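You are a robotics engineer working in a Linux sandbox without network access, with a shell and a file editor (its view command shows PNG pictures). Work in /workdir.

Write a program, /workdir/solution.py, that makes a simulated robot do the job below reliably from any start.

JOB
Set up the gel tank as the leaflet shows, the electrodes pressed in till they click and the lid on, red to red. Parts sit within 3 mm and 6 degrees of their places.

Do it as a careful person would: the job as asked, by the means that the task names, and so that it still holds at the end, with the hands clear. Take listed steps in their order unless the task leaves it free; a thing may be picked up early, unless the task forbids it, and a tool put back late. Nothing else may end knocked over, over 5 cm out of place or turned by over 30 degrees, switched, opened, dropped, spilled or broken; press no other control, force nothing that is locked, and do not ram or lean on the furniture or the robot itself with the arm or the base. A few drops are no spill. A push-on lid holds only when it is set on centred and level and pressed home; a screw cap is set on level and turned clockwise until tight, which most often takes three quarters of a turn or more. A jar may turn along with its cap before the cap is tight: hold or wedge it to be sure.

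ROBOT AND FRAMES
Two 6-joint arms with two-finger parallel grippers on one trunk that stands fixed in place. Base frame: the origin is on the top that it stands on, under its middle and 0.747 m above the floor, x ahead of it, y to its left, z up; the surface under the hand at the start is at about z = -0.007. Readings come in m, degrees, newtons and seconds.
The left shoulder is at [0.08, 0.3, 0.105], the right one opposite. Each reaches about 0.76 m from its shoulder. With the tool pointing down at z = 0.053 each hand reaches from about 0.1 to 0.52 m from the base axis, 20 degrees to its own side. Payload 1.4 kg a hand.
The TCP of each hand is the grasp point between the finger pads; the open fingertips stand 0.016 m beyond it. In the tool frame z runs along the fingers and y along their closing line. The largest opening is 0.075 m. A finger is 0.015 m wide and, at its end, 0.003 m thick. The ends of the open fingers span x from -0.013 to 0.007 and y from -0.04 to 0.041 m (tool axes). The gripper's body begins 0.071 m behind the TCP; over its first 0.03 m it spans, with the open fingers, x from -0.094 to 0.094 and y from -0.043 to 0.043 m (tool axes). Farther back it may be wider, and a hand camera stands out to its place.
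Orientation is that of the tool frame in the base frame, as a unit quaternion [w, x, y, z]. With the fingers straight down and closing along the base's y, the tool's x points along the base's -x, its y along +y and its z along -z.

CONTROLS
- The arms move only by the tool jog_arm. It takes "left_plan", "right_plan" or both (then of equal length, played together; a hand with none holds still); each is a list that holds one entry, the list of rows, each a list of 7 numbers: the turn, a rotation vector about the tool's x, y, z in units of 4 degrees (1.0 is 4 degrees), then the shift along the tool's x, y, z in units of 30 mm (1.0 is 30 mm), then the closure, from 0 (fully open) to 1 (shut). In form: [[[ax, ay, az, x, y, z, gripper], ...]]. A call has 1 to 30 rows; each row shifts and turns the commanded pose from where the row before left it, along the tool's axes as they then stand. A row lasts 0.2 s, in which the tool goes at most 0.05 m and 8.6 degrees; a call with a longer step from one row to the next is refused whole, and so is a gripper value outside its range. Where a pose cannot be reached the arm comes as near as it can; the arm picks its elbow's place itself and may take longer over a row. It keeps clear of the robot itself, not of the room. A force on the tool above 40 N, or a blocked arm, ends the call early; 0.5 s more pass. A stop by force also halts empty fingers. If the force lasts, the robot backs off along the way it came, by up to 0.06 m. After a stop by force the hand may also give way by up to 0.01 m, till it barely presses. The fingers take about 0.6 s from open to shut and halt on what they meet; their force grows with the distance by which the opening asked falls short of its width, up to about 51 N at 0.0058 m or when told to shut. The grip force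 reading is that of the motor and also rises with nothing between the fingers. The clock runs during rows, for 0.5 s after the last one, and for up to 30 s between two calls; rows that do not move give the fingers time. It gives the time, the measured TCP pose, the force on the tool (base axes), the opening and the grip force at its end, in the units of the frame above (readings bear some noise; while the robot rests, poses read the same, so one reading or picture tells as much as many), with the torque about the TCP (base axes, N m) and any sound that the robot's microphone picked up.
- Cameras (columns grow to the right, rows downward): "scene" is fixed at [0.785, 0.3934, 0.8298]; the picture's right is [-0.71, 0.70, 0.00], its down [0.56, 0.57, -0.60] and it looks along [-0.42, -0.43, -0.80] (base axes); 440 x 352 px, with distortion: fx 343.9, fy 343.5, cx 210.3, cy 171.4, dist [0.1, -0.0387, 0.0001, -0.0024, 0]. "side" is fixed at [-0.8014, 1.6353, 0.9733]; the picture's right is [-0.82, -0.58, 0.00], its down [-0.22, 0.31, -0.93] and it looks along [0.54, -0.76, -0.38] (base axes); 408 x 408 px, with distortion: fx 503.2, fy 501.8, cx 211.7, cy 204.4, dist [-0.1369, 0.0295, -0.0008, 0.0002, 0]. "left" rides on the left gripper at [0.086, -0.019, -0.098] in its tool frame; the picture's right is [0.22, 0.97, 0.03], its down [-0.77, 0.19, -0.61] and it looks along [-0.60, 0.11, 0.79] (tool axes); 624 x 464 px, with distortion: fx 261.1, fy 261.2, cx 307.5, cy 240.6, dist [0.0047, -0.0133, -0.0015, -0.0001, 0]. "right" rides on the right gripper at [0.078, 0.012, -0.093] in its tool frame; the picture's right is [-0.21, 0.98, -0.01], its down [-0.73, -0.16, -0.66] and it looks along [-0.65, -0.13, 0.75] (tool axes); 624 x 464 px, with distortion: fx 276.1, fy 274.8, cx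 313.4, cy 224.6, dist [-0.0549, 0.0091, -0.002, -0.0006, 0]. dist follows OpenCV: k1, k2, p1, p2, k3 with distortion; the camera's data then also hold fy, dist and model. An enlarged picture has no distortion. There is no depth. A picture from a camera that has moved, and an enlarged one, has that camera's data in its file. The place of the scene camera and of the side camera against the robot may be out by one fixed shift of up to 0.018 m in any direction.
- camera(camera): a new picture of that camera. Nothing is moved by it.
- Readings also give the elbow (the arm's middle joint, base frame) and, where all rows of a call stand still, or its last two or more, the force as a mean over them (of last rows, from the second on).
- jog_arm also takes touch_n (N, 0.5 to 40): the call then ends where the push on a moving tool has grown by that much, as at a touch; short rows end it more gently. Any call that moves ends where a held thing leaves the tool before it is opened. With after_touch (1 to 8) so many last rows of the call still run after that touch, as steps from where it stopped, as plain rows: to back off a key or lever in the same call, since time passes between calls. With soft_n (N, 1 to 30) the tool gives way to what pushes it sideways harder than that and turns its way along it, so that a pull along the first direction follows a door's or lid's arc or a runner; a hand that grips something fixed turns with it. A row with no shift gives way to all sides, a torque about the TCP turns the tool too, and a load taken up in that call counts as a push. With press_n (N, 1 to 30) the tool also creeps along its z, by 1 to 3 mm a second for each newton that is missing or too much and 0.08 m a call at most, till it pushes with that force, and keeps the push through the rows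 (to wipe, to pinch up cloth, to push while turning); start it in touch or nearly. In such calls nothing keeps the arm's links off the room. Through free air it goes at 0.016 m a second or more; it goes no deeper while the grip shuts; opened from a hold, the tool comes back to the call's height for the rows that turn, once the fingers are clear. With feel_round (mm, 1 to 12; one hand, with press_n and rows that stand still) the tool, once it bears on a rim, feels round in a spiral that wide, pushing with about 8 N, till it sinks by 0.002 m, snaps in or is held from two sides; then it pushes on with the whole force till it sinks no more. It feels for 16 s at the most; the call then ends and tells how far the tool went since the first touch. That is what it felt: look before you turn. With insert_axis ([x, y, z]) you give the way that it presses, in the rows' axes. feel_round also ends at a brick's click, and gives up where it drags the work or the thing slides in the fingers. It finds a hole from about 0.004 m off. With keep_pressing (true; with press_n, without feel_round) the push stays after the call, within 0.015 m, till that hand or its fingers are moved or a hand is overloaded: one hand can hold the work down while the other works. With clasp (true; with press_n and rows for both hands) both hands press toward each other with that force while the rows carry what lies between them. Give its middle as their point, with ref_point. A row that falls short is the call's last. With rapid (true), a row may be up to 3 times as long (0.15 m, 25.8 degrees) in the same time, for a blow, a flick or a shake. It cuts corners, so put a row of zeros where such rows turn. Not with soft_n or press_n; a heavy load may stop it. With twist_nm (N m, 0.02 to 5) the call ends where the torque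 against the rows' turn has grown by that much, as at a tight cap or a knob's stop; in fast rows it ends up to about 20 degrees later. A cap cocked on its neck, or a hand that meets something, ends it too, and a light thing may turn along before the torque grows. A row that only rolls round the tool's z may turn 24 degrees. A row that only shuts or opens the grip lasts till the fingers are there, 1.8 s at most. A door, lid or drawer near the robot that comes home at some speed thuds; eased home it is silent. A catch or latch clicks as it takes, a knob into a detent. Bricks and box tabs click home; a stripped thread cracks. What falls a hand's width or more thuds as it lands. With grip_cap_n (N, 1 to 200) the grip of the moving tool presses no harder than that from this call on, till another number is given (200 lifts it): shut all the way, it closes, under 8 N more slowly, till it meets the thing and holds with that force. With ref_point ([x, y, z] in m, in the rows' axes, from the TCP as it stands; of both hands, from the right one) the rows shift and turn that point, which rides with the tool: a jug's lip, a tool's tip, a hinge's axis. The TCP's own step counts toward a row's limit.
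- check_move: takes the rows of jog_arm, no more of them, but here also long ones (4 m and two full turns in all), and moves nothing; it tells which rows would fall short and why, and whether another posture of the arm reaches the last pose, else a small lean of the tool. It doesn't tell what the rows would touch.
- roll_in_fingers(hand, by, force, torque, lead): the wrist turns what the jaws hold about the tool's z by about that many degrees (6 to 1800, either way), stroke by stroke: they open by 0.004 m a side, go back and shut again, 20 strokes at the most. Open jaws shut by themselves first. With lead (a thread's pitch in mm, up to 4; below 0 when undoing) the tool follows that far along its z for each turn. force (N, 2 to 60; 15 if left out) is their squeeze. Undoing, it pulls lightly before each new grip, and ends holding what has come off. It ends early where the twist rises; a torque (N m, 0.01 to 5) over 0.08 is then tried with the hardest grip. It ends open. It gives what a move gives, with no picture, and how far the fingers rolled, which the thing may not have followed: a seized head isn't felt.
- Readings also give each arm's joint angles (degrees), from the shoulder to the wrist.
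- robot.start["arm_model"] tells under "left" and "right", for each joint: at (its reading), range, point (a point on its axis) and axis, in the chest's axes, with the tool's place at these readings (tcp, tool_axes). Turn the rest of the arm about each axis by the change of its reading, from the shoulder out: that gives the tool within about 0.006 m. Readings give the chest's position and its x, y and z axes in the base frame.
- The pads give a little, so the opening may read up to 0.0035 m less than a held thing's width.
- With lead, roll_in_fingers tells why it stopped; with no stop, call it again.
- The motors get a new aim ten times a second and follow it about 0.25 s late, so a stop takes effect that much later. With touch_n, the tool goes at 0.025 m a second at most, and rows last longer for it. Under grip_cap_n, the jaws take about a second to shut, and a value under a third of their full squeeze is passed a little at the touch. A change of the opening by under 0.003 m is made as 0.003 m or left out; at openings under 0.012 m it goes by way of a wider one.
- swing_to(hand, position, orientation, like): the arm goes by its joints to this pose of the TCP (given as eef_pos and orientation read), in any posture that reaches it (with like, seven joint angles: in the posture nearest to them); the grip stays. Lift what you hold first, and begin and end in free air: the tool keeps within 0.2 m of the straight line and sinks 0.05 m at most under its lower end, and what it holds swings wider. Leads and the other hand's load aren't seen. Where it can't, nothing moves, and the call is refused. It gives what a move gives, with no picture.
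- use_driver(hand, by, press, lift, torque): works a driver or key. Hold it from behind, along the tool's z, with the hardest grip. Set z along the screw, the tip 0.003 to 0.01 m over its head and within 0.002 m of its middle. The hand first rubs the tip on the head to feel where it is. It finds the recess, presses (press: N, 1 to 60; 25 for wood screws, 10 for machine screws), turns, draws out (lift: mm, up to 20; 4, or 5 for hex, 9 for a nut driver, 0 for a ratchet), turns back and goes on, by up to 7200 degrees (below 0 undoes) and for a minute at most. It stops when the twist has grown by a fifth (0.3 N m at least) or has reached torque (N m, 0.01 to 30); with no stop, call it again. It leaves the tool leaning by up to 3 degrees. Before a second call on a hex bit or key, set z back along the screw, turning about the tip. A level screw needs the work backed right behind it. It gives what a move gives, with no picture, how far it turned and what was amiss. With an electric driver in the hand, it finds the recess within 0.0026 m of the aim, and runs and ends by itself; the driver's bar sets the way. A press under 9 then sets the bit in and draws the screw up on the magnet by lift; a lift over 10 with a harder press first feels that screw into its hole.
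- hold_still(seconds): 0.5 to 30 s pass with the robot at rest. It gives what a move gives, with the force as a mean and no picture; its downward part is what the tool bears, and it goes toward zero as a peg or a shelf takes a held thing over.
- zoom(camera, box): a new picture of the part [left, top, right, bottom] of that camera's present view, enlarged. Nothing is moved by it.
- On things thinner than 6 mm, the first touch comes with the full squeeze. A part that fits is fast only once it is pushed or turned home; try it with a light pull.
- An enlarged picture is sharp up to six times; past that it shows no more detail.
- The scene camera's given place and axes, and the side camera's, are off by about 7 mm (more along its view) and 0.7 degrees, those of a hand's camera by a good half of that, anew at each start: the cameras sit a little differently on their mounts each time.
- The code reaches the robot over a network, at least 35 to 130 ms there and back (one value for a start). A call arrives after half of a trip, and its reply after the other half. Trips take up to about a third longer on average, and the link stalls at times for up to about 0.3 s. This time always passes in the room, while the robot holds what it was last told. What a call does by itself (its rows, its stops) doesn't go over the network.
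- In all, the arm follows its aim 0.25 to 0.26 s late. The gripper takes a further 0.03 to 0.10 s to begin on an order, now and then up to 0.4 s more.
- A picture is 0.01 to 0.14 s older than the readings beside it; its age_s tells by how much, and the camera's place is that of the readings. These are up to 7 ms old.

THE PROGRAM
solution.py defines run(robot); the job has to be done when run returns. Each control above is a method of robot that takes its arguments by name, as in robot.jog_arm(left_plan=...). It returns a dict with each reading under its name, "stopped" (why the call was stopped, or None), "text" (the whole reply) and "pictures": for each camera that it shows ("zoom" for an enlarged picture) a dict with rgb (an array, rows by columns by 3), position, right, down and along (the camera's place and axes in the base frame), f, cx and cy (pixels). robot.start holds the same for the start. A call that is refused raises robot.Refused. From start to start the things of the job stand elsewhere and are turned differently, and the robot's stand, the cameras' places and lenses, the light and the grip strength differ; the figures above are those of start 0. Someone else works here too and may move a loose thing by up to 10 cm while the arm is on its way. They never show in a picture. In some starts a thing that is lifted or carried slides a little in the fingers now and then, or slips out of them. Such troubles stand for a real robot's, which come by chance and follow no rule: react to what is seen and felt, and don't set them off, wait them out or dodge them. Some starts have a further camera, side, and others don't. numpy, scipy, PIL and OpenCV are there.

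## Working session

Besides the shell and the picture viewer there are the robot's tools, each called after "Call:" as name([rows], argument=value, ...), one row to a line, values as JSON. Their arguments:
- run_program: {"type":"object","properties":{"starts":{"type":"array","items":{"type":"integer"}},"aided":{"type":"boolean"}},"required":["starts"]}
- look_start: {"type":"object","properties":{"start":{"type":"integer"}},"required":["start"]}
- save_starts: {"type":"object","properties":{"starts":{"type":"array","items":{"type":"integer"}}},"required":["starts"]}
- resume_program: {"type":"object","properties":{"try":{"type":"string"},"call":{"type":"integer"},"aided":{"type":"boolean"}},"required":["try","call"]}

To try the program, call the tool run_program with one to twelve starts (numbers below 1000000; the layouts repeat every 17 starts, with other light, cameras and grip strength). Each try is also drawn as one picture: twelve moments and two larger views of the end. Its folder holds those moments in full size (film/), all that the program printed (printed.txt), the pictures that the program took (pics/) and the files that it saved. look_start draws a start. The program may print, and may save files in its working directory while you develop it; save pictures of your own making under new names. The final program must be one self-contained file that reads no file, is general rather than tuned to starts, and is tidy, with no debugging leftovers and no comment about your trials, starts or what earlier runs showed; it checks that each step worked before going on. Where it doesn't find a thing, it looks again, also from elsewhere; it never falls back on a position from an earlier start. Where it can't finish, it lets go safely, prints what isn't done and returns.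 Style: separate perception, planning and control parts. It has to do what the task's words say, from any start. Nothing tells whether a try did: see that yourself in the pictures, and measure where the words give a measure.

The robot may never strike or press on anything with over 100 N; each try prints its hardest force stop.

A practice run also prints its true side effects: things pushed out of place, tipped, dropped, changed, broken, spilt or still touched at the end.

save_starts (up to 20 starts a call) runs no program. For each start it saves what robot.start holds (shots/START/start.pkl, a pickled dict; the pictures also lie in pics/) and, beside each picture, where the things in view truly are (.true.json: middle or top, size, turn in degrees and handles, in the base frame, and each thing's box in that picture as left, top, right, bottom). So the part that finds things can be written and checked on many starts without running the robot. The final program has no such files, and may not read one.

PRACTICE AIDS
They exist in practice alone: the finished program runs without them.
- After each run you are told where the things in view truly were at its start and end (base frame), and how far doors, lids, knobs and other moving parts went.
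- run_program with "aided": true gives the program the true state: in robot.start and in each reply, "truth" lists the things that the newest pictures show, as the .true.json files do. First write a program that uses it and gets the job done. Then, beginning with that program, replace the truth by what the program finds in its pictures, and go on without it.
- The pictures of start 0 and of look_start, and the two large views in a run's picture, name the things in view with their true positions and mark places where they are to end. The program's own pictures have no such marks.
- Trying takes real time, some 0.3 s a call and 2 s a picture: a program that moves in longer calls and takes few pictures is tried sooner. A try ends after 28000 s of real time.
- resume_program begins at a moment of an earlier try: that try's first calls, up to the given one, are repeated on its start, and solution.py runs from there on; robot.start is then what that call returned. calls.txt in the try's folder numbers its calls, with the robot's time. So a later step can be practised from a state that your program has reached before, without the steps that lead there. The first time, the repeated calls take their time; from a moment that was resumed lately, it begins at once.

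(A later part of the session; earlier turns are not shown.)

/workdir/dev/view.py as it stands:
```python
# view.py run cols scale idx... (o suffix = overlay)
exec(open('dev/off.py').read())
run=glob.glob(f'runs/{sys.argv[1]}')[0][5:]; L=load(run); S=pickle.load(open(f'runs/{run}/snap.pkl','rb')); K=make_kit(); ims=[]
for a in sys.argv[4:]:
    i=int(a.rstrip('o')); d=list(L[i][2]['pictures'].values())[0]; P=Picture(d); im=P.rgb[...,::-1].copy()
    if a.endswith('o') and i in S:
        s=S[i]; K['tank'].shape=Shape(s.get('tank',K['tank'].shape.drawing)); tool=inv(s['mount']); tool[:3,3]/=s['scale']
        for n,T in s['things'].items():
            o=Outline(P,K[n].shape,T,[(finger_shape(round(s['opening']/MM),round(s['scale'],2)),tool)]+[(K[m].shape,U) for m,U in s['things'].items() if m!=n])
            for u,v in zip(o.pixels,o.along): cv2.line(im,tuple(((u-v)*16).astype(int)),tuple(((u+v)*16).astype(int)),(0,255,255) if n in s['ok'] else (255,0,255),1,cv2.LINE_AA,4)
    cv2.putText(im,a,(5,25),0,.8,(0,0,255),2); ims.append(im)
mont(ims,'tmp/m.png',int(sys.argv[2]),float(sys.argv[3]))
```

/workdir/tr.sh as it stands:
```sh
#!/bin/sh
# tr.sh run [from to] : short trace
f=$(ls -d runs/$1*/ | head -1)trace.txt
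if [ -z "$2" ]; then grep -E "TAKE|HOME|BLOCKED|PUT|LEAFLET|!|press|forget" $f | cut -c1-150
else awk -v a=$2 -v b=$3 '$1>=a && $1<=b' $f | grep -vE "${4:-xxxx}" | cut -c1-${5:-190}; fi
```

Call:
run_program(starts=[40,41,42,43,44,47,48,49,50], aided=true)

```text
start 40: the program ran to its end; ended at 296 s after 226 calls; force stops 2, the hardest at 46 N; side effects: gt tray is still touched; picture: runs/019_start40/film.png
truly, at the start (base frame, m): gel tray middle [0.518, -0.3, 0.015], turned 177.0 degrees; casting gate middle [0.406, -0.434, 0.024], turned 95.0 degrees; casting gate middle [0.403, -0.492, 0.024], turned 59.0 degrees; blue gel comb middle [0.275, -0.442, 0.025], turned -88.0 degrees; green gel comb middle [0.271, -0.367, 0.021], turned 91.0 degrees; orange gel comb middle [0.273, -0.398, 0.025], turned 92.0 degrees; gel tank lid middle [0.4, 0.067, 0.029], turned 98.0 degrees; black electrode middle [0.256, 0.074, 0.037], turned -88.0 degrees; red electrode middle [0.263, 0.027, 0.037], turned 96.0 degrees; teal lab t-shirt middle [0.303, 0.346, 0.04], its own corners (two of the hem, then the upper outer ends) [[0.341, 0.445, -0.004], [0.324, 0.413, -0.004], [0.259, 0.442, 0.025], [0.273, 0.441, -0.002]], the middle of its top edge [0.283, 0.286, 0.072], 12% lying open; gel tank leaflet middle [0.601, 0.156, 0.127], turned -91.0 degrees; small gel pack middle [0.165, -0.654, -0.182]; yellow tube case middle [0.277, -0.65, -0.181], turned -118.0 degrees; orange tube case middle [0.372, -0.64, -0.181], turned -136.0 degrees; gel tank middle [0.272, -0.174, 0.026], turned -88.0 degrees; gel tank kit board middle [0.325, -0.172, 0.01], turned -88.0 degrees
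truly, at the end (base frame, m): gel tray middle [0.346, -0.204, 0.073], turned 138.0 degrees; casting gate middle [0.406, -0.434, 0.024], turned 95.0 degrees; casting gate middle [0.403, -0.492, 0.024], turned 59.0 degrees; blue gel comb middle [0.275, -0.442, 0.025], turned -88.0 degrees; green gel comb middle [0.271, -0.367, 0.021], turned 91.0 degrees; orange gel comb middle [0.273, -0.398, 0.025], turned 92.0 degrees; gel tank lid middle [0.4, 0.067, 0.029], turned 98.0 degrees; black electrode middle [0.268, -0.085, 0.049], turned -88.0 degrees; red electrode middle [0.275, -0.262, 0.049], turned 92.0 degrees; gel tank middle [0.272, -0.174, 0.026], turned -88.0 degrees; gel tank kit board middle [0.325, -0.172, 0.01], turned -88.0 degrees; teal lab t-shirt middle [0.302, 0.346, 0.04], its own corners (two of the hem, then the upper outer ends) [[0.341, 0.445, -0.004], [0.324, 0.413, -0.005], [0.259, 0.442, 0.025], [0.273, 0.441, -0.002]], the middle of its top edge [0.283, 0.287, 0.073], 12% lying open; gel tank leaflet middle [0.601, 0.156, 0.127], turned -91.0 degrees
Trouble with the tray: the tank isn't where it was.
Trouble with the tray: the tank isn't where it was.
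Trouble with the tray: the tank isn't where it was.
Trouble with the tray: the tank isn't where it was.
Trouble with the tray: the tank isn't where it was.
Trouble with the tray: the tank isn't where it was.
Trouble with the tray: the tank isn't where it was.
Trouble with the tray: the tank isn't where it was.
Not done, because the tray could not be seated. Not in place: tray, lid, blue comb, green comb, orange comb, first gate, second gate.
calls 227 cpu 37

start 41: the program ran to its end; ended at 125 s after 119 calls; force stops 0; side effects: none; picture: runs/019_start41/film.png
truly, at the start (base frame, m): gel tray middle [0.47, -0.299, 0.023], turned 50.0 degrees; casting gate middle [0.416, -0.374, 0.024], turned 111.0 degrees; casting gate middle [0.406, -0.421, 0.024], turned 99.0 degrees; blue gel comb middle [0.282, -0.392, 0.025], turned -88.0 degrees; green gel comb middle [0.279, -0.304, 0.025], turned 92.0 degrees; orange gel comb middle [0.281, -0.348, 0.025], turned 92.0 degrees; gel tank lid middle [0.371, 0.119, 0.029], turned 96.0 degrees; black electrode middle [0.263, 0.122, 0.037], turned -88.0 degrees; red electrode middle [0.266, 0.059, 0.037], turned 92.0 degrees; teal lab t-shirt middle [0.31, 0.395, 0.04], its own corners (two of the hem, then the upper outer ends) [[0.348, 0.494, -0.004], [0.331, 0.462, -0.004], [0.266, 0.491, 0.025], [0.28, 0.49, -0.002]], the middle of its top edge [0.29, 0.336, 0.073], 12% lying open; gel tank kit board middle [0.333, -0.123, 0.01], turned -88.0 degrees; gel tank leaflet middle [0.602, 0.215, 0.127], turned -84.0 degrees; gel tank middle [0.279, -0.125, 0.026], turned -88.0 degrees
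truly, at the end (base frame, m): gel tray middle [0.47, -0.299, 0.023], turned 50.0 degrees; casting gate middle [0.416, -0.374, 0.024], turned 111.0 degrees; casting gate middle [0.406, -0.421, 0.024], turned 99.0 degrees; blue gel comb middle [0.282, -0.392, 0.025], turned -88.0 degrees; green gel comb middle [0.279, -0.304, 0.025], turned 92.0 degrees; orange gel comb middle [0.281, -0.348, 0.025], turned 92.0 degrees; gel tank lid middle [0.371, 0.119, 0.029], turned 96.0 degrees; black electrode middle [0.263, 0.122, 0.037], turned -88.0 degrees; red electrode middle [0.266, 0.059, 0.037], turned 92.0 degrees; teal lab t-shirt middle [0.31, 0.393, 0.037], its own corners (two of the hem, then the upper outer ends) [[0.348, 0.494, -0.004], [0.331, 0.462, -0.004], [0.266, 0.489, 0.024], [0.28, 0.489, -0.002]], the middle of its top edge [0.291, 0.324, 0.061], 13% lying open; gel tank middle [0.279, -0.125, 0.026], turned -88.0 degrees; gel tank kit board middle [0.333, -0.123, 0.01], turned -88.0 degrees; gel tank leaflet middle [0.602, 0.215, 0.127], turned -84.0 degrees
Not done, because the leaflet can't be read. Not in place: tray, lid, red electrode, black electrode, blue comb, green comb, orange comb, first gate, second gate.
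calls 120 cpu 11

start 42: the program ran to its end; ended at 465 s after 413 calls; force stops 0; side effects: none; picture: runs/019_start42/film.png
truly, at the start (base frame, m): gel tray middle [0.493, -0.267, 0.021], turned -23.0 degrees; casting gate middle [0.449, -0.393, 0.022], turned -56.0 degrees; casting gate middle [0.461, -0.435, 0.022], turned 98.0 degrees; blue gel comb middle [0.315, -0.395, 0.023], turned -84.0 degrees; green gel comb middle [0.31, -0.343, 0.021], turned 82.0 degrees; orange gel comb middle [0.306, -0.309, 0.023], turned 96.0 degrees; gel tank lid middle [0.374, 0.113, 0.027], turned 98.0 degrees; black electrode middle [0.261, 0.111, 0.035], turned -84.0 degrees; red electrode middle [0.267, 0.049, 0.035], turned 96.0 degrees; teal lab t-shirt middle [0.287, 0.389, 0.038], its own corners (two of the hem, then the upper outer ends) [[0.318, 0.491, -0.006], [0.304, 0.458, -0.006], [0.237, 0.481, 0.023], [0.251, 0.482, -0.003]], the middle of its top edge [0.272, 0.329, 0.071], 12% lying open; gel tank kit board middle [0.346, -0.126, 0.008], turned -84.0 degrees; gel tank middle [0.294, -0.132, 0.024], turned -84.0 degrees; gel tank leaflet middle [0.601, 0.173, 0.125], turned -83.0 degrees
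truly, at the end (base frame, m): gel tray middle [0.293, -0.132, 0.044], turned 96.0 degrees; casting gate middle [0.287, -0.077, 0.045], turned -84.0 degrees; casting gate middle [0.299, -0.186, 0.045], turned 96.0 degrees; blue gel comb middle [0.291, -0.103, 0.048], turned -84.0 degrees; green gel comb middle [0.294, -0.132, 0.048], turned 96.0 degrees; orange gel comb middle [0.298, -0.16, 0.048], turned 96.0 degrees; gel tank lid middle [0.294, -0.132, 0.067], turned -84.0 degrees; black electrode middle [0.284, -0.045, 0.047], turned 96.0 degrees; red electrode middle [0.303, -0.218, 0.047], turned 96.0 degrees; teal lab t-shirt middle [0.287, 0.389, 0.038], its own corners (two of the hem, then the upper outer ends) [[0.318, 0.491, -0.006], [0.304, 0.458, -0.006], [0.237, 0.481, 0.023], [0.251, 0.482, -0.003]], the middle of its top edge [0.272, 0.329, 0.071], 12% lying open; gel tank middle [0.294, -0.132, 0.024], turned -84.0 degrees; gel tank kit board middle [0.346, -0.126, 0.008], turned -84.0 degrees; gel tank leaflet middle [0.601, 0.173, 0.125], turned -83.0 degrees
calls 414 cpu 40

start 43: the program ran to its end; ended at 512 s after 438 calls; force stops 0; side effects: none; picture: runs/019_start43/film.png
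truly, at the start (base frame, m): gel tray middle [0.496, -0.214, 0.018], turned -59.0 degrees; casting gate middle [0.394, -0.399, 0.022], turned 81.0 degrees; casting gate middle [0.426, -0.438, 0.022], turned -79.0 degrees; blue gel comb middle [0.285, -0.413, 0.023], turned -85.0 degrees; green gel comb middle [0.285, -0.336, 0.019], turned 80.0 degrees; orange gel comb middle [0.263, -0.379, 0.019], turned 104.0 degrees; gel tank lid middle [0.359, 0.083, 0.026], turned 86.0 degrees; black electrode middle [0.243, 0.085, 0.034], turned -85.0 degrees; red electrode middle [0.243, 0.047, 0.034], turned 97.0 degrees; teal lab t-shirt middle [0.275, 0.366, 0.038], its own corners (two of the hem, then the upper outer ends) [[0.308, 0.467, -0.005], [0.293, 0.435, -0.005], [0.227, 0.46, 0.024], [0.241, 0.46, -0.003]], the middle of its top edge [0.257, 0.303, 0.069], 13% lying open; gel tank leaflet middle [0.562, 0.173, 0.126], turned -77.0 degrees; gel tank kit board middle [0.321, -0.15, 0.008], turned -85.0 degrees; gel tank middle [0.27, -0.154, 0.024], turned -85.0 degrees
truly, at the end (base frame, m): gel tray middle [0.27, -0.154, 0.044], turned -85.0 degrees; casting gate middle [0.274, -0.208, 0.045], turned 94.0 degrees; casting gate middle [0.266, -0.101, 0.045], turned -85.0 degrees; blue gel comb middle [0.267, -0.126, 0.048], turned -85.0 degrees; green gel comb middle [0.271, -0.154, 0.048], turned 95.0 degrees; orange gel comb middle [0.273, -0.182, 0.048], turned 95.0 degrees; gel tank lid middle [0.269, -0.155, 0.066], turned -85.0 degrees; black electrode middle [0.263, -0.069, 0.046], turned 95.0 degrees; red electrode middle [0.277, -0.24, 0.046], turned 94.0 degrees; teal lab t-shirt middle [0.275, 0.366, 0.038], its own corners (two of the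 hem, then the upper outer ends) [[0.308, 0.467, -0.005], [0.293, 0.435, -0.005], [0.227, 0.46, 0.024], [0.241, 0.46, -0.003]], the middle of its top edge [0.257, 0.303, 0.069], 13% lying open; gel tank middle [0.27, -0.154, 0.024], turned -85.0 degrees; gel tank kit board middle [0.322, -0.15, 0.008], turned -85.0 degrees; gel tank leaflet middle [0.562, 0.173, 0.126], turned -77.0 degrees
calls 439 cpu 44

start 44: the program ran to its end; ended at 694 s after 499 calls; force stops 0; side effects: none; picture: runs/019_start44/film.png
truly, at the start (base frame, m): gel tray middle [0.425, -0.218, 0.027], turned 70.0 degrees; casting gate middle [0.391, -0.401, 0.028], turned 104.0 degrees; casting gate middle [0.377, -0.432, 0.028], turned 94.0 degrees; blue gel comb middle [0.259, -0.407, 0.029], turned -87.0 degrees; green gel comb middle [0.254, -0.324, 0.029], turned 93.0 degrees; orange gel comb middle [0.246, -0.354, 0.026], turned -100.0 degrees; gel tank lid middle [0.353, 0.078, 0.033], turned 93.0 degrees; black electrode middle [0.232, 0.083, 0.04], turned -87.0 degrees; red electrode middle [0.235, 0.023, 0.04], turned 93.0 degrees; teal lab t-shirt middle [0.27, 0.368, 0.045], its own corners (two of the hem, then the upper outer ends) [[0.306, 0.468, 0.001], [0.29, 0.436, 0.001], [0.225, 0.463, 0.03], [0.239, 0.462, 0.004]], the middle of its top edge [0.251, 0.307, 0.077], 13% lying open; gel tank leaflet middle [0.539, 0.166, 0.132], turned -81.0 degrees; gel tank kit board middle [0.302, -0.15, 0.015], turned -87.0 degrees; gel tank middle [0.251, -0.152, 0.03], turned -87.0 degrees
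truly, at the end (base frame, m): gel tray middle [0.251, -0.153, 0.05], turned 93.0 degrees; casting gate middle [0.254, -0.205, 0.051], turned 93.0 degrees; casting gate middle [0.248, -0.1, 0.051], turned 93.0 degrees; blue gel comb middle [0.25, -0.125, 0.053], turned -87.0 degrees; green gel comb middle [0.252, -0.153, 0.053], turned 93.0 degrees; orange gel comb middle [0.254, -0.181, 0.053], turned -88.0 degrees; gel tank lid middle [0.371, -0.018, 0.033], turned 108.0 degrees; black electrode middle [0.247, -0.068, 0.052], turned 93.0 degrees; red electrode middle [0.256, -0.237, 0.052], turned 93.0 degrees; teal lab t-shirt middle [0.27, 0.368, 0.045], its own corners (two of the hem, then the upper outer ends) [[0.306, 0.468, 0.001], [0.29, 0.436, 0.001], [0.225, 0.463, 0.03], [0.239, 0.462, 0.004]], the middle of its top edge [0.251, 0.307, 0.077], 13% lying open; gel tank middle [0.251, -0.152, 0.03], turned -87.0 degrees; gel tank kit board middle [0.302, -0.15, 0.015], turned -87.0 degrees; gel tank leaflet middle [0.539, 0.166, 0.132], turned -81.0 degrees
Trouble with the lid: the lid isn't where it was.
Trouble with the lid: the lid isn't where it was.
Trouble with the lid: the lid isn't where it was.
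Trouble with the lid: the lid isn't where it was.
Trouble with the lid: the lid isn't where it was.
Trouble with the lid: the lid isn't where it was.
Trouble with the lid: the lid isn't where it was.
Not done, because the lid could not be seated. Not in place: lid.
calls 500 cpu 52

start 47: the program ran to its end; ended at 440 s after 399 calls; force stops 0; side effects: none; picture: runs/019_start47/film.png
truly, at the start (base frame, m): gel tray middle [0.5, -0.296, 0.023], turned 15.0 degrees; casting gate middle [0.384, -0.429, 0.027], turned -65.0 degrees; casting gate middle [0.39, -0.46, 0.027], turned 99.0 degrees; blue gel comb middle [0.282, -0.41, 0.028], turned -88.0 degrees; green gel comb middle [0.28, -0.322, 0.028], turned -89.0 degrees; orange gel comb middle [0.272, -0.352, 0.024], turned 83.0 degrees; gel tank lid middle [0.391, 0.091, 0.031], turned 98.0 degrees; black electrode middle [0.268, 0.106, 0.04], turned -88.0 degrees; red electrode middle [0.269, 0.043, 0.04], turned 92.0 degrees; teal lab t-shirt middle [0.318, 0.378, 0.042], its own corners (two of the hem, then the upper outer ends) [[0.356, 0.476, -0.002], [0.339, 0.445, -0.002], [0.274, 0.474, 0.028], [0.288, 0.473, 0.001]], the middle of its top edge [0.298, 0.318, 0.075], 13% lying open; gel tank leaflet middle [0.599, 0.188, 0.129], turned -90.0 degrees; small gel pack middle [0.151, -0.623, -0.179]; yellow tube case middle [0.268, -0.562, -0.178], turned -75.0 degrees; teal sample box right side middle [0.279, -0.514, -0.187], turned to 0.0 degrees (shut 90.0, open 0.0); teal sample box inner wall middle [0.14, -0.404, -0.187], turned to 0.0 degrees (shut 90.0, open 0.0); teal sample box front wall middle [0.191, -0.403, -0.187], turned to -0.0 degrees (shut 90.0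, open 0.0)
truly, at the end (base frame, m): gel tray middle [0.281, -0.142, 0.049], turned 91.0 degrees; casting gate middle [0.279, -0.087, 0.05], turned -88.0 degrees; casting gate middle [0.283, -0.197, 0.05], turned 91.0 degrees; blue gel comb middle [0.281, -0.113, 0.053], turned -89.0 degrees; green gel comb middle [0.282, -0.142, 0.053], turned -89.0 degrees; orange gel comb middle [0.283, -0.171, 0.053], turned 91.0 degrees; gel tank lid middle [0.282, -0.142, 0.072], turned -89.0 degrees; black electrode middle [0.279, -0.053, 0.052], turned -89.0 degrees; red electrode middle [0.284, -0.23, 0.052], turned 91.0 degrees; teal lab t-shirt middle [0.317, 0.378, 0.042], its own corners (two of the hem, then the upper outer ends) [[0.356, 0.476, -0.002], [0.339, 0.445, -0.002], [0.274, 0.474, 0.028], [0.288, 0.473, 0.001]], the middle of its top edge [0.297, 0.318, 0.075], 13% lying open; gel tank middle [0.281, -0.142, 0.029], turned -88.0 degrees; gel tank kit board middle [0.335, -0.14, 0.012], turned -88.0 degrees; gel tank leaflet middle [0.599, 0.188, 0.129], turned -90.0 degrees
truly, parts that move: teal sample box right side turns from 90 (shut) to 0 (open) degrees: 0 at the start, 0 to 0 on the way, 0 at the end; teal sample box inner wall turns from 90 (shut) to 0 (open) degrees: 0 at the start, 0 to 0 on the way, 0 at the end; teal sample box front wall turns from 90 (shut) to 0 (open) degrees: -0 at the start, -0 to -0 on the way, -0 at the end; teal sample box back wall turns from 90 (shut) to 0 (open) degrees: -0 at the start, -0 to -0 on the way, -0 at the end; teal sample box lid turns from 90 (shut) to 0 (open) degrees: -0 at the start, -0 to -0 on the way, -0 at the end; teal sample box right lid wing turns from 90 (shut) to 0 (open) degrees: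 0 at the start, 0 to 0 on the way, 0 at the end; teal sample box lid flap turns from 90 (shut) to 0 (open) degrees: 0 at the start, 0 to 0 on the way, 0 at the end; teal sample box right back ear turns from 90 (shut) to 0 (open) degrees: 0 at the start, 0 to 0 on the way, 0 at the end
calls 400 cpu 42

start 48: the program ran to its end; ended at 445 s after 385 calls; force stops 0; side effects: none; picture: runs/019_start48/film.png
truly, at the start (base frame, m): gel tray middle [0.366, -0.6, 0.02], turned 172.0 degrees; casting gate middle [0.35, -0.452, 0.028], turned -74.0 degrees; casting gate middle [0.365, -0.479, 0.028], turned 116.0 degrees; blue gel comb middle [0.237, -0.425, 0.029], turned -92.0 degrees; green gel comb middle [0.221, -0.348, 0.025], turned 92.0 degrees; orange gel comb middle [0.246, -0.381, 0.025], turned 103.0 degrees; gel tank lid middle [0.389, 0.0, 0.032], turned 95.0 degrees; black electrode middle [0.253, 0.069, 0.04], turned -92.0 degrees; red electrode middle [0.251, 0.008, 0.04], turned 88.0 degrees; teal lab t-shirt middle [0.317, 0.348, 0.045], its own corners (two of the hem, then the upper outer ends) [[0.362, 0.444, 0.001], [0.343, 0.413, 0.001], [0.28, 0.446, 0.03], [0.294, 0.444, 0.003]], the middle of its top edge [0.294, 0.29, 0.078], 13% lying open; gel tank leaflet middle [0.588, 0.152, 0.132], turned -86.0 degrees; small gel pack middle [0.106, -0.641, -0.176], turned -106.0 degrees; teal sample box inner wall middle [0.093, -0.422, -0.184], turned to 0.0 degrees (shut 90.0, open 0.0); vacuum manifold kit board middle [0.486, 0.068, -0.175], turned -92.0 degrees
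truly, at the end (base frame, m): gel tray middle [0.252, -0.169, 0.05], turned -92.0 degrees; casting gate middle [0.254, -0.116, 0.051], turned -92.0 degrees; casting gate middle [0.25, -0.223, 0.051], turned 88.0 degrees; blue gel comb middle [0.253, -0.142, 0.053], turned -92.0 degrees; green gel comb middle [0.252, -0.169, 0.053], turned 88.0 degrees; orange gel comb middle [0.252, -0.197, 0.053], turned 88.0 degrees; gel tank lid middle [0.251, -0.168, 0.072], turned -92.0 degrees; black electrode middle [0.255, -0.084, 0.052], turned -92.0 degrees; red electrode middle [0.249, -0.254, 0.052], turned 88.0 degrees; teal lab t-shirt middle [0.317, 0.348, 0.045], its own corners (two of the hem, then the upper outer ends) [[0.362, 0.444, 0.001], [0.343, 0.413, 0.001], [0.281, 0.446, 0.03], [0.294, 0.444, 0.003]], the middle of its top edge [0.293, 0.29, 0.078], 13% lying open; gel tank middle [0.252, -0.169, 0.03], turned -92.0 degrees; gel tank kit board middle [0.303, -0.171, 0.014], turned -92.0 degrees; gel tank leaflet middle [0.588, 0.152, 0.132], turned -86.0 degrees
truly, parts that move: teal sample box inner wall turns from 90 (shut) to 0 (open) degrees: 0 at the start, 0 to 0 on the way, 0 at the end
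calls 386 cpu 41

start 49: the program ran to its end; ended at 496 s after 432 calls; force stops 0; side effects: none; picture: runs/019_start49/film.png
truly, at the start (base frame, m): gel tray middle [0.463, -0.218, 0.019], turned -68.0 degrees; casting gate middle [0.39, -0.331, 0.02], turned 70.0 degrees; casting gate middle [0.4, -0.37, 0.02], turned 96.0 degrees; blue gel comb middle [0.283, -0.333, 0.021], turned -88.0 degrees; green gel comb middle [0.282, -0.289, 0.021], turned 92.0 degrees; orange gel comb middle [0.273, -0.256, 0.017], turned 95.0 degrees; gel tank lid middle [0.43, 0.013, 0.025], turned -81.0 degrees; black electrode middle [0.266, 0.184, 0.033], turned -88.0 degrees; red electrode middle [0.28, 0.135, 0.033], turned 97.0 degrees; teal lab t-shirt middle [0.313, 0.455, 0.036], its own corners (two of the hem, then the upper outer ends) [[0.351, 0.554, -0.008], [0.335, 0.523, -0.008], [0.27, 0.551, 0.021], [0.284, 0.55, -0.006]], the middle of its top edge [0.293, 0.396, 0.069], 12% lying open; gel tank leaflet middle [0.615, 0.222, 0.123], turned -90.0 degrees; gel tank kit board middle [0.335, -0.063, 0.006], turned -88.0 degrees; gel tank middle [0.281, -0.065, 0.022], turned -88.0 degrees; luer adapter middle [0.407, 0.488, -0.169], turned -88.0 degrees; vacuum manifold kit board middle [0.501, 0.188, -0.184], turned -88.0 degrees; luer adapter middle [0.46, 0.489, -0.169], turned -88.0 degrees
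truly, at the end (base frame, m): gel tray middle [0.281, -0.065, 0.043], turned -88.0 degrees; casting gate middle [0.279, -0.009, 0.044], turned 92.0 degrees; casting gate middle [0.284, -0.12, 0.044], turned 92.0 degrees; blue gel comb middle [0.281, -0.036, 0.047], turned -88.0 degrees; green gel comb middle [0.282, -0.065, 0.047], turned 92.0 degrees; orange gel comb middle [0.283, -0.094, 0.047], turned 91.0 degrees; gel tank lid middle [0.281, -0.065, 0.066], turned -88.0 degrees; black electrode middle [0.278, 0.024, 0.045], turned -88.0 degrees; red electrode middle [0.284, -0.153, 0.045], turned -88.0 degrees; teal lab t-shirt middle [0.313, 0.455, 0.036], its own corners (two of the hem, then the upper outer ends) [[0.351, 0.554, -0.008], [0.335, 0.523, -0.008], [0.27, 0.551, 0.021], [0.284, 0.55, -0.006]], the middle of its top edge [0.293, 0.396, 0.069], 12% lying open; gel tank middle [0.281, -0.065, 0.022], turned -88.0 degrees; gel tank kit board middle [0.335, -0.063, 0.006], turned -88.0 degrees; gel tank leaflet middle [0.615, 0.222, 0.123], turned -90.0 degrees
calls 433 cpu 41

start 50: the program ran to its end; ended at 461 s after 403 calls; force stops 0; side effects: none; picture: runs/019_start50/film.png
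truly, at the start (base frame, m): gel tray middle [0.374, -0.316, 0.027], turned 55.0 degrees; casting gate middle [0.33, -0.472, 0.028], turned 63.0 degrees; casting gate middle [0.335, -0.527, 0.028], turned 87.0 degrees; blue gel comb middle [0.211, -0.464, 0.029], turned -93.0 degrees; green gel comb middle [0.215, -0.375, 0.029], turned 87.0 degrees; orange gel comb middle [0.228, -0.4, 0.025], turned 89.0 degrees; gel tank lid middle [0.396, 0.013, 0.032], turned 76.0 degrees; black electrode middle [0.239, 0.058, 0.041], turned -93.0 degrees; red electrode middle [0.238, 0.012, 0.041], turned 82.0 degrees; teal lab t-shirt middle [0.311, 0.321, 0.042], its own corners (two of the hem, then the upper outer ends) [[0.358, 0.417, -0.001], [0.339, 0.387, -0.001], [0.277, 0.421, 0.028], [0.29, 0.419, 0.001]], the middle of its top edge [0.285, 0.26, 0.071], 13% lying open; gel tank leaflet middle [0.597, 0.08, 0.13], turned -93.0 degrees; gel tank middle [0.232, -0.193, 0.03], turned -93.0 degrees; gel tank kit board middle [0.286, -0.196, 0.013], turned -93.0 degrees
truly, at the end (base frame, m): gel tray middle [0.232, -0.193, 0.051], turned 87.0 degrees; casting gate middle [0.229, -0.25, 0.052], turned 87.0 degrees; casting gate middle [0.235, -0.137, 0.052], turned 87.0 degrees; blue gel comb middle [0.235, -0.164, 0.054], turned -93.0 degrees; green gel comb middle [0.233, -0.194, 0.054], turned 87.0 degrees; orange gel comb middle [0.232, -0.223, 0.054], turned 87.0 degrees; gel tank lid middle [0.232, -0.193, 0.074], turned -93.0 degrees; black electrode middle [0.237, -0.104, 0.053], turned 87.0 degrees; red electrode middle [0.227, -0.283, 0.053], turned 87.0 degrees; teal lab t-shirt middle [0.311, 0.321, 0.042], its own corners (two of the hem, then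 the upper outer ends) [[0.358, 0.417, -0.001], [0.339, 0.387, -0.001], [0.277, 0.42, 0.027], [0.29, 0.419, 0.001]], the middle of its top edge [0.285, 0.26, 0.071], 13% lying open; gel tank middle [0.232, -0.193, 0.03], turned -93.0 degrees; gel tank kit board middle [0.286, -0.196, 0.013], turned -93.0 degrees; gel tank leaflet middle [0.597, 0.08, 0.13], turned -93.0 degrees
calls 404 cpu 45
```

```bash
cd /workdir; ./tr.sh 019_start40 112 226 "zoom|found" 170 | head -90
```

```text
112   move r 8 [268. -82.  64.] err [ 0.   0.9  4.8 -0.1  0.2  0. ] f [2.2, 1.1, 7.1]  
113   press (14,) {} [268.2 -81.7  66.4] f [0.3, -1.1, 11.3] {'heard': 'snap'}
113 HOME black electrode [ 0.2  0.  -0.2 -0.2 -0.3  0. ] scale 0.968
115   grip 0.0178 0.1 [266.8 -83.1  67.1] f [1.5, -0.7, 0.9] 
116   move r 5 [267. -83. 102.] err [ 0.7 -1.  -1.5  0.   0.   0. ] f [1.4, 1.1, -0.7]  
117    look r tank+0.53/192(0.4,0.2) tray+0.48/86(1.8,0.3) lid+0.53/75(0.4,0.7) black+0.56/85(2.7,0.8) green+0.52/53(0.7,0.8) first+0.63/74(3.2,0.9) secon-0.48/19
118 TAKE tray right lean -6 open 17 [ 517. -299.   -8.]
119   move r 16 [ 500. -296.  117.] err [-0.8  0.1  2.9  0.1  0.2  0.1] f [2.1, 1.1, 0.7]  
120    look r tray+0.68/253(0.9,0.6) first+0.71/25(2.6,0.9)
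122   move r 4 [ 497. -335.  117.] err [-0.3  0.1 -1.1  0.3 -0.   0.3] f [2.5, -0.1, 0.6]  
123   move r 5 [ 497. -335.   63.] err [-0.3  0.6  2.  -0.2 -0.2  0.1] f [-4.6, -0.1, -0.6]  
124    look r tray+0.66/287(1.4,0.4) first+0.71/38(2.1,0.7)
126   move r 2 [ 497. -335.   53.] err [ 0.   0.5 -0.6  0.1  0.3  0.1] f [0.4, -0.2, -0.1]  
127   move r 5 [ 497. -335.   35.] err [ 0.3 -0.8 -2.4 -0.   0.1  0.2] f [1.9, -0.3, 0.0]  
128   move r 1 [ 497. -335.   35.] err [-2.   0.2 -5.2  0.1  0.7  0.2] f [1.9, -0.8, -0.3]  
129   move r 1 [ 497. -335.   35.] err [-1.5 -0.3 -0.3 -0.1  0.5 -0.2] f [2.8, -0.3, 0.6]  
130   move r 1 [ 497. -335.   35.] err [-1.   0.8 -0.7  0.1  0.2  0.1] f [2.2, -0.4, -0.8]  
131   move r 1 [ 497. -335.   35.] err [ 0.3 -0.9  0.3 -0.  -0.2 -0. ] f [2.3, 0.3, 0.8]  
132   grip 0.0027 57.8 [ 497.5 -335.8   34.9] f [2.0, -0.4, -0.4] 
133   move r 4 [ 498. -336.   65.] err [ 0.3 -0.8 -0.7 -0.  -0.1 -0.1] f [-1.3, 0.6, -0.7]  
134    look r tray+0.72/249(0.4,0.3) first+0.78/43(2.2,0.8)
135   in hand [-0.5 -0.  -0.5  0.   0.1 -0.2]
136   move r 22 [ 312. -187.  142.] err [-0.2  1.   1.4  0.2 -0.1 -0.1] f [1.6, -0.5, -0.6]  
137    look r tray+0.65/252(0.1,0.3) lid+0.58/35(7.6,0.6)
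139    look r tray+0.64/252(0.1,0.2) lid+0.59/35(8.3,0.8)
140   forget tank 10 [ 272. -170.    2.]
142   move r 15 [ 250. -230.  149.] err [-0.6 -2.2 -0.2  0.1  0.   0.2] f [0.5, 0.5, -0.6]  
143    look r tray+0.68/251(0.2,0.1) lid+0.60/76(3.2,0.7) blue+0.53/88(1.2,0.2) green+0.44/73(0.3,0.6) orang+0.35/91(0.4,0.2) first+0.51/55(3.9,0.5) secon+0.44/39(1.4,1.3
145   move r 6 [ 273. -170.  149.] err [-0.  -1.  -0.3 -0.1 -0.3 -0.3] f [-0.8, -0.7, -0.8]  
146    look r tank+0.47/115(1.9,0.6) tray+0.67/264(0.3,0.1) lid+0.60/90(1.5,0.3) blue-0.36/24 green+0.59/87(0.9,0.5) orang+0.40/83(0.7,0.4) first+0.61/71(1.9,0.5) secon+0
147   move r 16 [ 312. -186.  142.] err [ 0.2  0.6 -0.4 -0.2  0.   0.1] f [0.4, -0.2, -0.2]  
148    look r tray+0.65/254(0.1,0.2) lid+0.59/35(7.2,0.8)
150    look r tray+0.66/253(0.1,0.2) lid+0.59/35(7.2,0.8)
151   forget tank 2 [ 273. -170.    2.]
153   move r 15 [ 250. -230.  149.] err [ 0.6 -0.6 -0.4 -0.   0.3 -0.1] f [0.5, 0.1, 0.8]  
154    look r tray+0.68/251(0.1,0.2) lid+0.59/74(3.7,0.6) blue+0.54/89(1.2,0.3) green+0.45/75(0.4,0.5) orang+0.36/92(1.0,0.2) first+0.47/56(3.1,0.6) secon+0.48/40(0.6,1.2
156   move r 6 [ 273. -170.  149.] err [-0.4 -2.4  0.5 -0.1 -0.1 -0.3] f [-0.4, -0.5, -1.7]  
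157    look r tank+0.44/115(1.8,0.8) tray+0.68/264(0.3,0.1) lid+0.60/92(1.4,0.3) blue+0.41/27(0.6,1.9) green+0.56/87(0.4,0.3) orang+0.41/86(0.9,0.5) first+0.57/71(0.7,0.6
158   move r 16 [ 312. -186.  142.] err [-0.5  1.2 -0.8 -0.2  0.5  0.4] f [-0.5, 0.5, 0.4]  
159    look r tray+0.65/254(0.1,0.2) lid+0.59/36(6.7,0.7)
161    look r tray+0.65/253(0.1,0.2) lid+0.58/36(6.8,0.7)
162   forget tank 2 [ 273. -170.    2.]
164   move r 15 [ 250. -230.  149.] err [-0.6  1.5 -0.6  0.1 -0.2  0.1] f [0.3, -0.2, 0.1]  
165    look r tray+0.67/251(0.2,0.2) lid+0.60/78(2.7,0.6) blue+0.52/89(1.7,0.2) green+0.42/75(0.2,0.5) orang+0.35/92(0.9,0.1) first+0.48/56(1.7,0.6) secon+0.46/40(0.5,1.4
167   move r 6 [ 273. -170.  149.] err [-0.1 -1.3  0.  -0.1  0.  -0.6] f [-1.1, -1.3, -0.8]  
168    look r tank+0.47/117(1.3,0.6) tray+0.66/264(0.3,0.1) lid+0.59/90(1.6,0.4) blue-0.37/27 green+0.55/87(0.6,0.3) orang+0.42/89(0.5,0.6) first+0.55/70(1.0,0.7) secon+0
169   move r 16 [ 312. -186.  142.] err [ 0.4  1.3 -1.9 -0.1 -0.  -0.1] f [1.0, 0.6, -0.7]  
170    look r tray+0.66/255(0.1,0.1) lid+0.59/35(7.3,0.7)
172    look r tray+0.65/253(0.1,0.2) lid+0.59/35(7.3,0.8)
173   forget tank 2 [ 273. -170.    2.]
175   move r 15 [ 250. -230.  149.] err [-0.3  0.2 -0.5  0.1 -0.   0.4] f [0.6, 0.5, -0.8]  
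176    look r tray+0.66/251(0.1,0.1) lid+0.58/78(2.8,0.9) blue+0.52/89(1.0,0.2) green+0.42/75(0.3,0.4) orang+0.35/93(0.7,0.2) first+0.52/56(3.9,0.7) secon+0.45/41(1.4,1.4
178   move r 6 [ 273. -170.  149.] err [-0.4 -1.7 -0.  -0.1  0.1 -0.1] f [-1.6, -1.8, -2.1]  
179    look r tank+0.50/117(1.7,0.5) tray+0.67/264(0.3,0.1) lid+0.60/91(1.3,0.3) blue-0.37/24 green+0.60/86(0.8,0.3) orang+0.40/83(1.0,0.6) first+0.55/71(2.3,0.3) secon+0
180   move r 16 [ 312. -186.  142.] err [-0.5 -0.1  0.8 -0.1  0.   0. ] f [-0.3, 0.4, 0.1]  
181    look r tray+0.66/255(0.1,0.2) lid+0.60/35(6.1,0.7)
183    look r tray+0.66/253(0.1,0.2) lid+0.61/35(6.4,0.7)
184   forget tank 2 [ 273. -170.    2.]
186   move r 15 [ 250. -230.  149.] err [-1.5 -0.  -0.1 -0.1  0.2  0.2] f [0.4, -0.4, -0.2]  
187    look r tray+0.68/252(0.2,0.2) lid+0.62/77(2.7,0.6) blue+0.55/88(1.4,0.2) green+0.43/74(0.2,0.5) orang+0.34/91(0.4,0.1) first+0.48/55(5.2,0.7) secon+0.48/40(0.5,1.2
189   move r 6 [ 273. -170.  149.] err [-0.3  1.  -0.3  0.3  0.1 -0.1] f [-0.2, -1.4, -1.2]  
190    look r tank+0.47/118(1.7,0.7) tray+0.69/265(0.3,0.1) lid+0.62/91(1.0,0.5) blue-0.34/21 green+0.59/88(0.8,0.4) orang+0.40/82(0.9,0.4) first+0.58/72(1.4,0.5) secon+0
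191   move r 16 [ 311. -186.  142.] err [ 0.   1.  -1.1  0.   0.1  0.1] f [1.4, 0.1, -0.3]  
192    look r tray+0.66/255(0.0,0.2) lid+0.60/35(6.6,0.8)
194    look r tray+0.65/255(0.1,0.2) lid+0.62/35(6.1,0.7)
195   forget tank 2 [ 273. -170.    2.]
197   move r 15 [ 250. -230.  149.] err [-0.6 -0.9 -1.7 -0.   0.  -0.2] f [0.3, 0.9, -1.0]  
198    look r tray+0.66/252(0.1,0.2) lid+0.59/73(3.8,0.4) blue+0.55/89(1.1,0.1) green+0.43/75(0.4,0.3) orang+0.35/92(0.4,0.2) first+0.47/55(3.6,0.5) secon+0.47/41(0.7,1.1
200   move r 6 [ 273. -170.  149.] err [-0.6 -3.  -0.3 -0.   0.1 -0. ] f [-0.4, -0.5, -0.4]  
201    look r tank+0.45/115(1.4,0.6) tray+0.67/265(0.3,0.1) lid+0.60/93(1.0,0.4) blue+0.39/26(1.1,2.2) green+0.57/87(0.2,0.3) orang+0.41/85(0.6,0.4) first+0.60/71(0.9,0.6
202   move r 16 [ 312. -186.  142.] err [-0.1  1.6 -0.7 -0.1  0.4  0.1] f [1.0, -0.3, 0.3]  
203    look r tray+0.65/255(0.0,0.2) lid+0.61/35(7.0,0.7)
205    look r tray+0.66/255(0.1,0.2) lid+0.59/35(6.3,0.7)
206   forget tank 2 [ 273. -170.    2.]
208   move r 15 [ 250. -230.  149.] err [-0.3  1.  -0.4 -0.   0.1  0.3] f [1.5, 0.3, 0.0]  
209    look r tray+0.67/254(0.2,0.2) lid+0.59/77(3.4,0.6) blue+0.53/89(0.9,0.1) green+0.42/75(0.3,0.5) orang+0.35/92(0.7,0.2) first+0.49/56(3.3,0.5) secon+0.45/41(0.9,1.4
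211   move r 6 [ 273. -170.  149.] err [ 1.1 -1.7  1.8  0.1 -0.3  0. ] f [-1.4, -1.6, -1.0]  
212    look r tank+0.49/115(1.6,0.5) tray+0.68/265(0.3,0.1) lid+0.61/90(0.9,0.4) blue+0.42/24(0.9,2.8) green+0.53/85(0.3,0.3) orang+0.45/75(0.8,0.4) first+0.57/71(2.5,0.2
213   move r 16 [ 311. -186.  142.] err [-0.7  1.6 -0.8  0.   0.1  0.3] f [0.7, -0.3, 0.4]  
214    look r tray+0.66/258(0.1,0.2) lid+0.59/36(6.5,0.8)
216    look r tray+0.66/257(0.1,0.2) lid+0.61/36(5.7,0.7)
217   forget tank 2 [ 273. -170.    2.]
218 PUT tray [ 348. -202.    2.] -13
219   move r 21 [ 323. -235.   70.] err [-1.   0.5 22.4  0.4 -1.8 -0. ] f [-1.2, 0.3, 15.9]  
220    look r tray+0.70/249(0.3,0.2) blue+0.63/45(1.7,0.4) green+0.59/122(1.4,0.7) orang+0.59/89(0.6,1.0) first+0.56/69(1.6,0.4) secon+0.57/48(1.9,0.7)
222   ! follow Setback('stopped in row 5 (right hand): the force on the tool passed its limit at 42 N (the readings are from after the stop); the commanded pose is now th
222   ! put_down Setback('stopped in row 5 (right hand): the force on the tool passed its limit at 42 N (the readings are from after the stop); the commanded pose is now 
222 PUT tray [ 348. -202.    2.] -43
223   move r 13 [ 309. -218.   69.] err [-1.8  1.2 17.2  0.1 -1.2  0.6] f [-4.2, -2.8, 35.6]  
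224    look r tray+0.68/248(0.3,0.3) blue+0.51/49(5.4,2.0) green+0.51/98(2.1,1.6) orang+0.42/62(0.9,3.1) first-0.43/18 secon-0.27/13
```

```bash
cd /workdir && export OMP_NUM_THREADS=1; python3 dev/view.py 019_start40 3 .8 139o 146o 220 && cp tmp/m.png tmp/m1.png; grep -n "TAKE lid" runs/019_start44/trace.txt | head -3;  ./tr.sh 019_start44 340 420 "zoom r [a-km-z]" 150 | head -70
```

```text
376:356 TAKE lid left lean -12 open 27 [353.  79.   6.]
408:386 TAKE lid right lean 0 open 27 [373. -19.   6.]
426:400 TAKE lid right lean 0 open 27 [372. -17.   5.]
341   move r 1 [ 256. -181.  139.] err [-0.3  0.1  0.4  0.  -0.  -0.1] f [-2.9, -0.7, -0.2]  
342   move r 5 [ 256. -181.   83.] err [ 0.6  0.2  0.4  0.3  0.4 -0.1] f [0.0, 0.1, 1.0]  
343    look r tank+0.46/166(0.6,0.3) lid+0.59/59(2.2,0.2) orang+0.45/43(1.4,0.6)
345   move r 1 [ 256. -181.   82.] err [-0.4  0.8 -0.2  0.   0.3  0.1] f [-0.2, 0.4, 0.1]  
346   move r 1 [ 256. -181.   82.] err [-0.4 -0.3 -2.1  0.1  0.2 -0.4] f [-2.6, 0.4, -0.5]  
347   move r 1 [ 256. -181.   82.] err [-0.8  0.5 -1.1 -0.1  0.1  0.3] f [0.0, -0.2, 0.1]  
348   move r 1 [ 256. -181.   82.] err [-0.1 -0.2  0.3 -0.1  0.2 -0. ] f [-0.4, -0.3, -0.9]  
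349    look r tank+0.46/165(0.5,0.2) lid+0.59/58(2.2,0.2) orang+0.45/43(1.3,0.7)
351   move r 5 [ 256. -181.   65.] err [-0.5  0.4  9.4  0.2 -0.1 -0.4] f [-0.3, -0.6, 8.8]  
351 HOME orange comb [ 0.6  0.5  6.4 -0.1 -0.2 -0.4] scale 0.923
353   grip 0.0117 0.0 [ 255.4 -179.9   74.4] f [1.0, 0.6, -0.1] 
354   move r 5 [ 255. -180.  109.] err [ 0.1  0.7  0.2  0.1 -0.2 -0. ] f [0.0, -0.5, -0.5]  
355    look r tank+0.49/154(1.3,0.1) lid+0.60/71(1.9,0.1) orang+0.35/45(3.3,0.9)
356 TAKE lid left lean -12 open 27 [353.  79.   6.]
357   move r 10 [ 280. -300.  250.] err [ 0.2 -1.1  2.6 -0.3 -0.3  0. ] f [-0.4, 0.8, -0.1]  
358   move l 15 [314.  81. 120.] err [-1.9  0.3 -1.   0.1  0.2  0.1] f [-0.5, 2.1, -0.4]  
359    look l tank+0.41/33(0.8,0.5) lid+0.62/97(1.8,0.6)
360    zoom l lid+0.59/121(0.2,0.4)
361   move l 4 [353.  83. 120.] err [-0.2  0.3  1.4  0.2 -0.2 -0.1] f [-2.9, 1.9, -2.6]  
362   move l 4 [353.  83.  84.] err [-2.3  1.2 -1.1 -0.1  0.3  0.1] f [2.1, -0.6, 0.5]  
363   move l 1 [353.  83.  84.] err [-1.6  1.7 -1.1  0.1  0.1  0.1] f [-1.6, 0.7, 0.1]  
364   move l 1 [353.  83.  84.] err [ 0.6 -0.2  0.3  0.1 -0.  -0.3] f [-1.1, 1.0, -0.3]  
365    look l tank+0.40/40(2.6,0.6) lid+0.66/88(0.7,0.4)
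366    zoom l lid+0.68/111(0.2,0.2)
367   move l 1 [353.  83.  74.] err [1.4 0.7 0.3 0.1 0.3 0.3] f [0.6, 0.4, 0.8]  
368   move l 1 [353.  83.  74.] err [ 0.3  0.5 -2.5  0.2  0.3 -0.1] f [-0.2, -0.6, -0.1]  
369   move l 1 [353.  83.  74.] err [-0.3 -0.2 -2.7  0.1  0.2 -0.2] f [1.0, -0.7, 0.5]  
370   move l 1 [353.  83.  74.] err [ 1.3  0.3 -0.2 -0.   0.2  0.1] f [-1.4, 0.4, 0.0]  
371   move l 1 [353.  83.  74.] err [ 1.2 -0.8  0.4 -0.2  0.   0.1] f [1.8, -1.2, 0.5]  
372   move l 1 [353.  83.  74.] err [-1.1 -0.1  0.8 -0.  -0.3 -0.1] f [1.8, -0.2, 0.6]  
373   move l 5 [353.  83.  56.] err [-0.7  1.4  2.1 -0.  -0.5  0.1] f [0.5, 0.0, 0.4]  
374   move l 1 [353.  83.  56.] err [-0.2  0.5  1.7  0.1 -0.4  0.1] f [-2.4, 0.7, -1.0]  
375   grip 0.0124 56.7 [352.6  83.7  57.9] f [-0.9, 0.2, 0.4] 
376   move l 4 [353.  84.  88.] err [ 0.3  0.5 -3.6 -0.   0.7  0.1] f [1.2, -1.2, -1.5]  
377    look l tank+0.39/44(0.8,0.4) lid+0.63/74(0.3,0.3)
378    zoom l lid+0.58/87(0.3,0.1)
378   in hand [-0.1  0.1 -1.7  0.3 -0.2  0. ]
378 PUT lid [374. -19.   5.] 108
379   move l 17 [373. -14.  82.] err [-1.7 -1.9  1.9 -0.2 -0.  -0. ] f [2.2, -2.1, 0.2]  
380    look l tank+0.46/111(2.6,0.3) lid+0.65/74(0.1,0.1)
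381    zoom l lid+0.61/87(0.2,0.0)
382   move l 2 [373. -14.  67.] err [-0.2  0.1 -0.4  0.2  0.3  0.1] f [0.5, -1.5, -1.0]  
383   move l 4 [373. -14.  53.] err [-1.1  0.8  5.8 -0.2 -0.1  0.1] f [2.6, -2.5, 1.8]  
385   grip 0.0214 0.1 [370.7 -13.5  57.8] f [0.0, -1.9, 0.3] 
386   move l 4 [371. -14.  88.] err [ 1.3 -1.5  1.1 -0.8 -0.5 -0. ] f [-1.2, 1.7, -1.6]  
386 TAKE lid right lean 0 open 27 [373. -19.   6.]
387   move l 19 [280. 300. 250.] err [-3.4  0.3 -0.6 -0.2  0.5  0.1] f [0.9, 0.0, 1.2]  
388   move r 22 [410.  -4. 120.] err [-0.2  1.3  3.9  0.6 -0.5  0.2] f [0.1, -0.9, -1.0]  
389    look r tank+0.35/99(2.7,0.4) lid+0.65/116(1.9,0.6)
390    zoom r lid+0.59/137(0.4,0.2)
391   move r 4 [371. -17. 119.] err [-0.4  2.3 -2.7 -0.1  0.1  0.2] f [1.3, 1.4, 0.9]  
392   move r 3 [371. -17.  84.] err [ 1.   0.2  1.7 -0.1 -0.  -0.2] f [0.6, 1.1, 1.0]  
393    look r tank+0.42/85(2.3,0.2) lid+0.69/106(1.6,0.3)
394    zoom r lid-0.64/121(0.4,0.1)
394   forget lid 27 [372. -19.   5.]
394   ! take Setback("the lid isn't where it was")
395   move r 23 [ 280. -300.  250.] err [ 0.8 -3.3  0.5 -0.5 -0.5 -0.1] f [0.7, 0.3, 0.7]  
396   move l 19 [373. -23. 145.] err [-3.6  2.6 -0.6  0.3  0.5  0.3] f [-2.4, 1.3, -1.0]  
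397    look l tank+0.38/138(4.2,0.4)
397   found lid [371. -18.   6.] 108 up 1.00
398    zoom l lid+0.72/117(0.4,0.1)
399   move l 8 [373.  87. 145.] err [ 4.1 -3.9  0.  -0.1 -0.5  0.2] f [-0.1, 0.0, 0.5]  
400    look l lid+0.64/114(2.9,0.5)
400 TAKE lid right lean 0 open 27 [372. -17.   5.]
401   move l 16 [280. 300. 250.] err [-1.5  3.2 -1.4  0.6  0.5  0. ] f [-1.2, 0.0, -2.6]  
402   move r 23 [334. -28. 120.] err [-2.8  0.1  0.4  0.2  0.1 -0.1] f [0.1, -1.3, 0.1]  
403    look r tank+0.37/73(3.3,0.2) lid+0.68/108(1.6,0.3)
404    zoom r lid-0.62/131(0.1,0.1)
404   forget lid 3 [372. -18.   5.]
404   ! take Setback("the lid isn't where it was")
```

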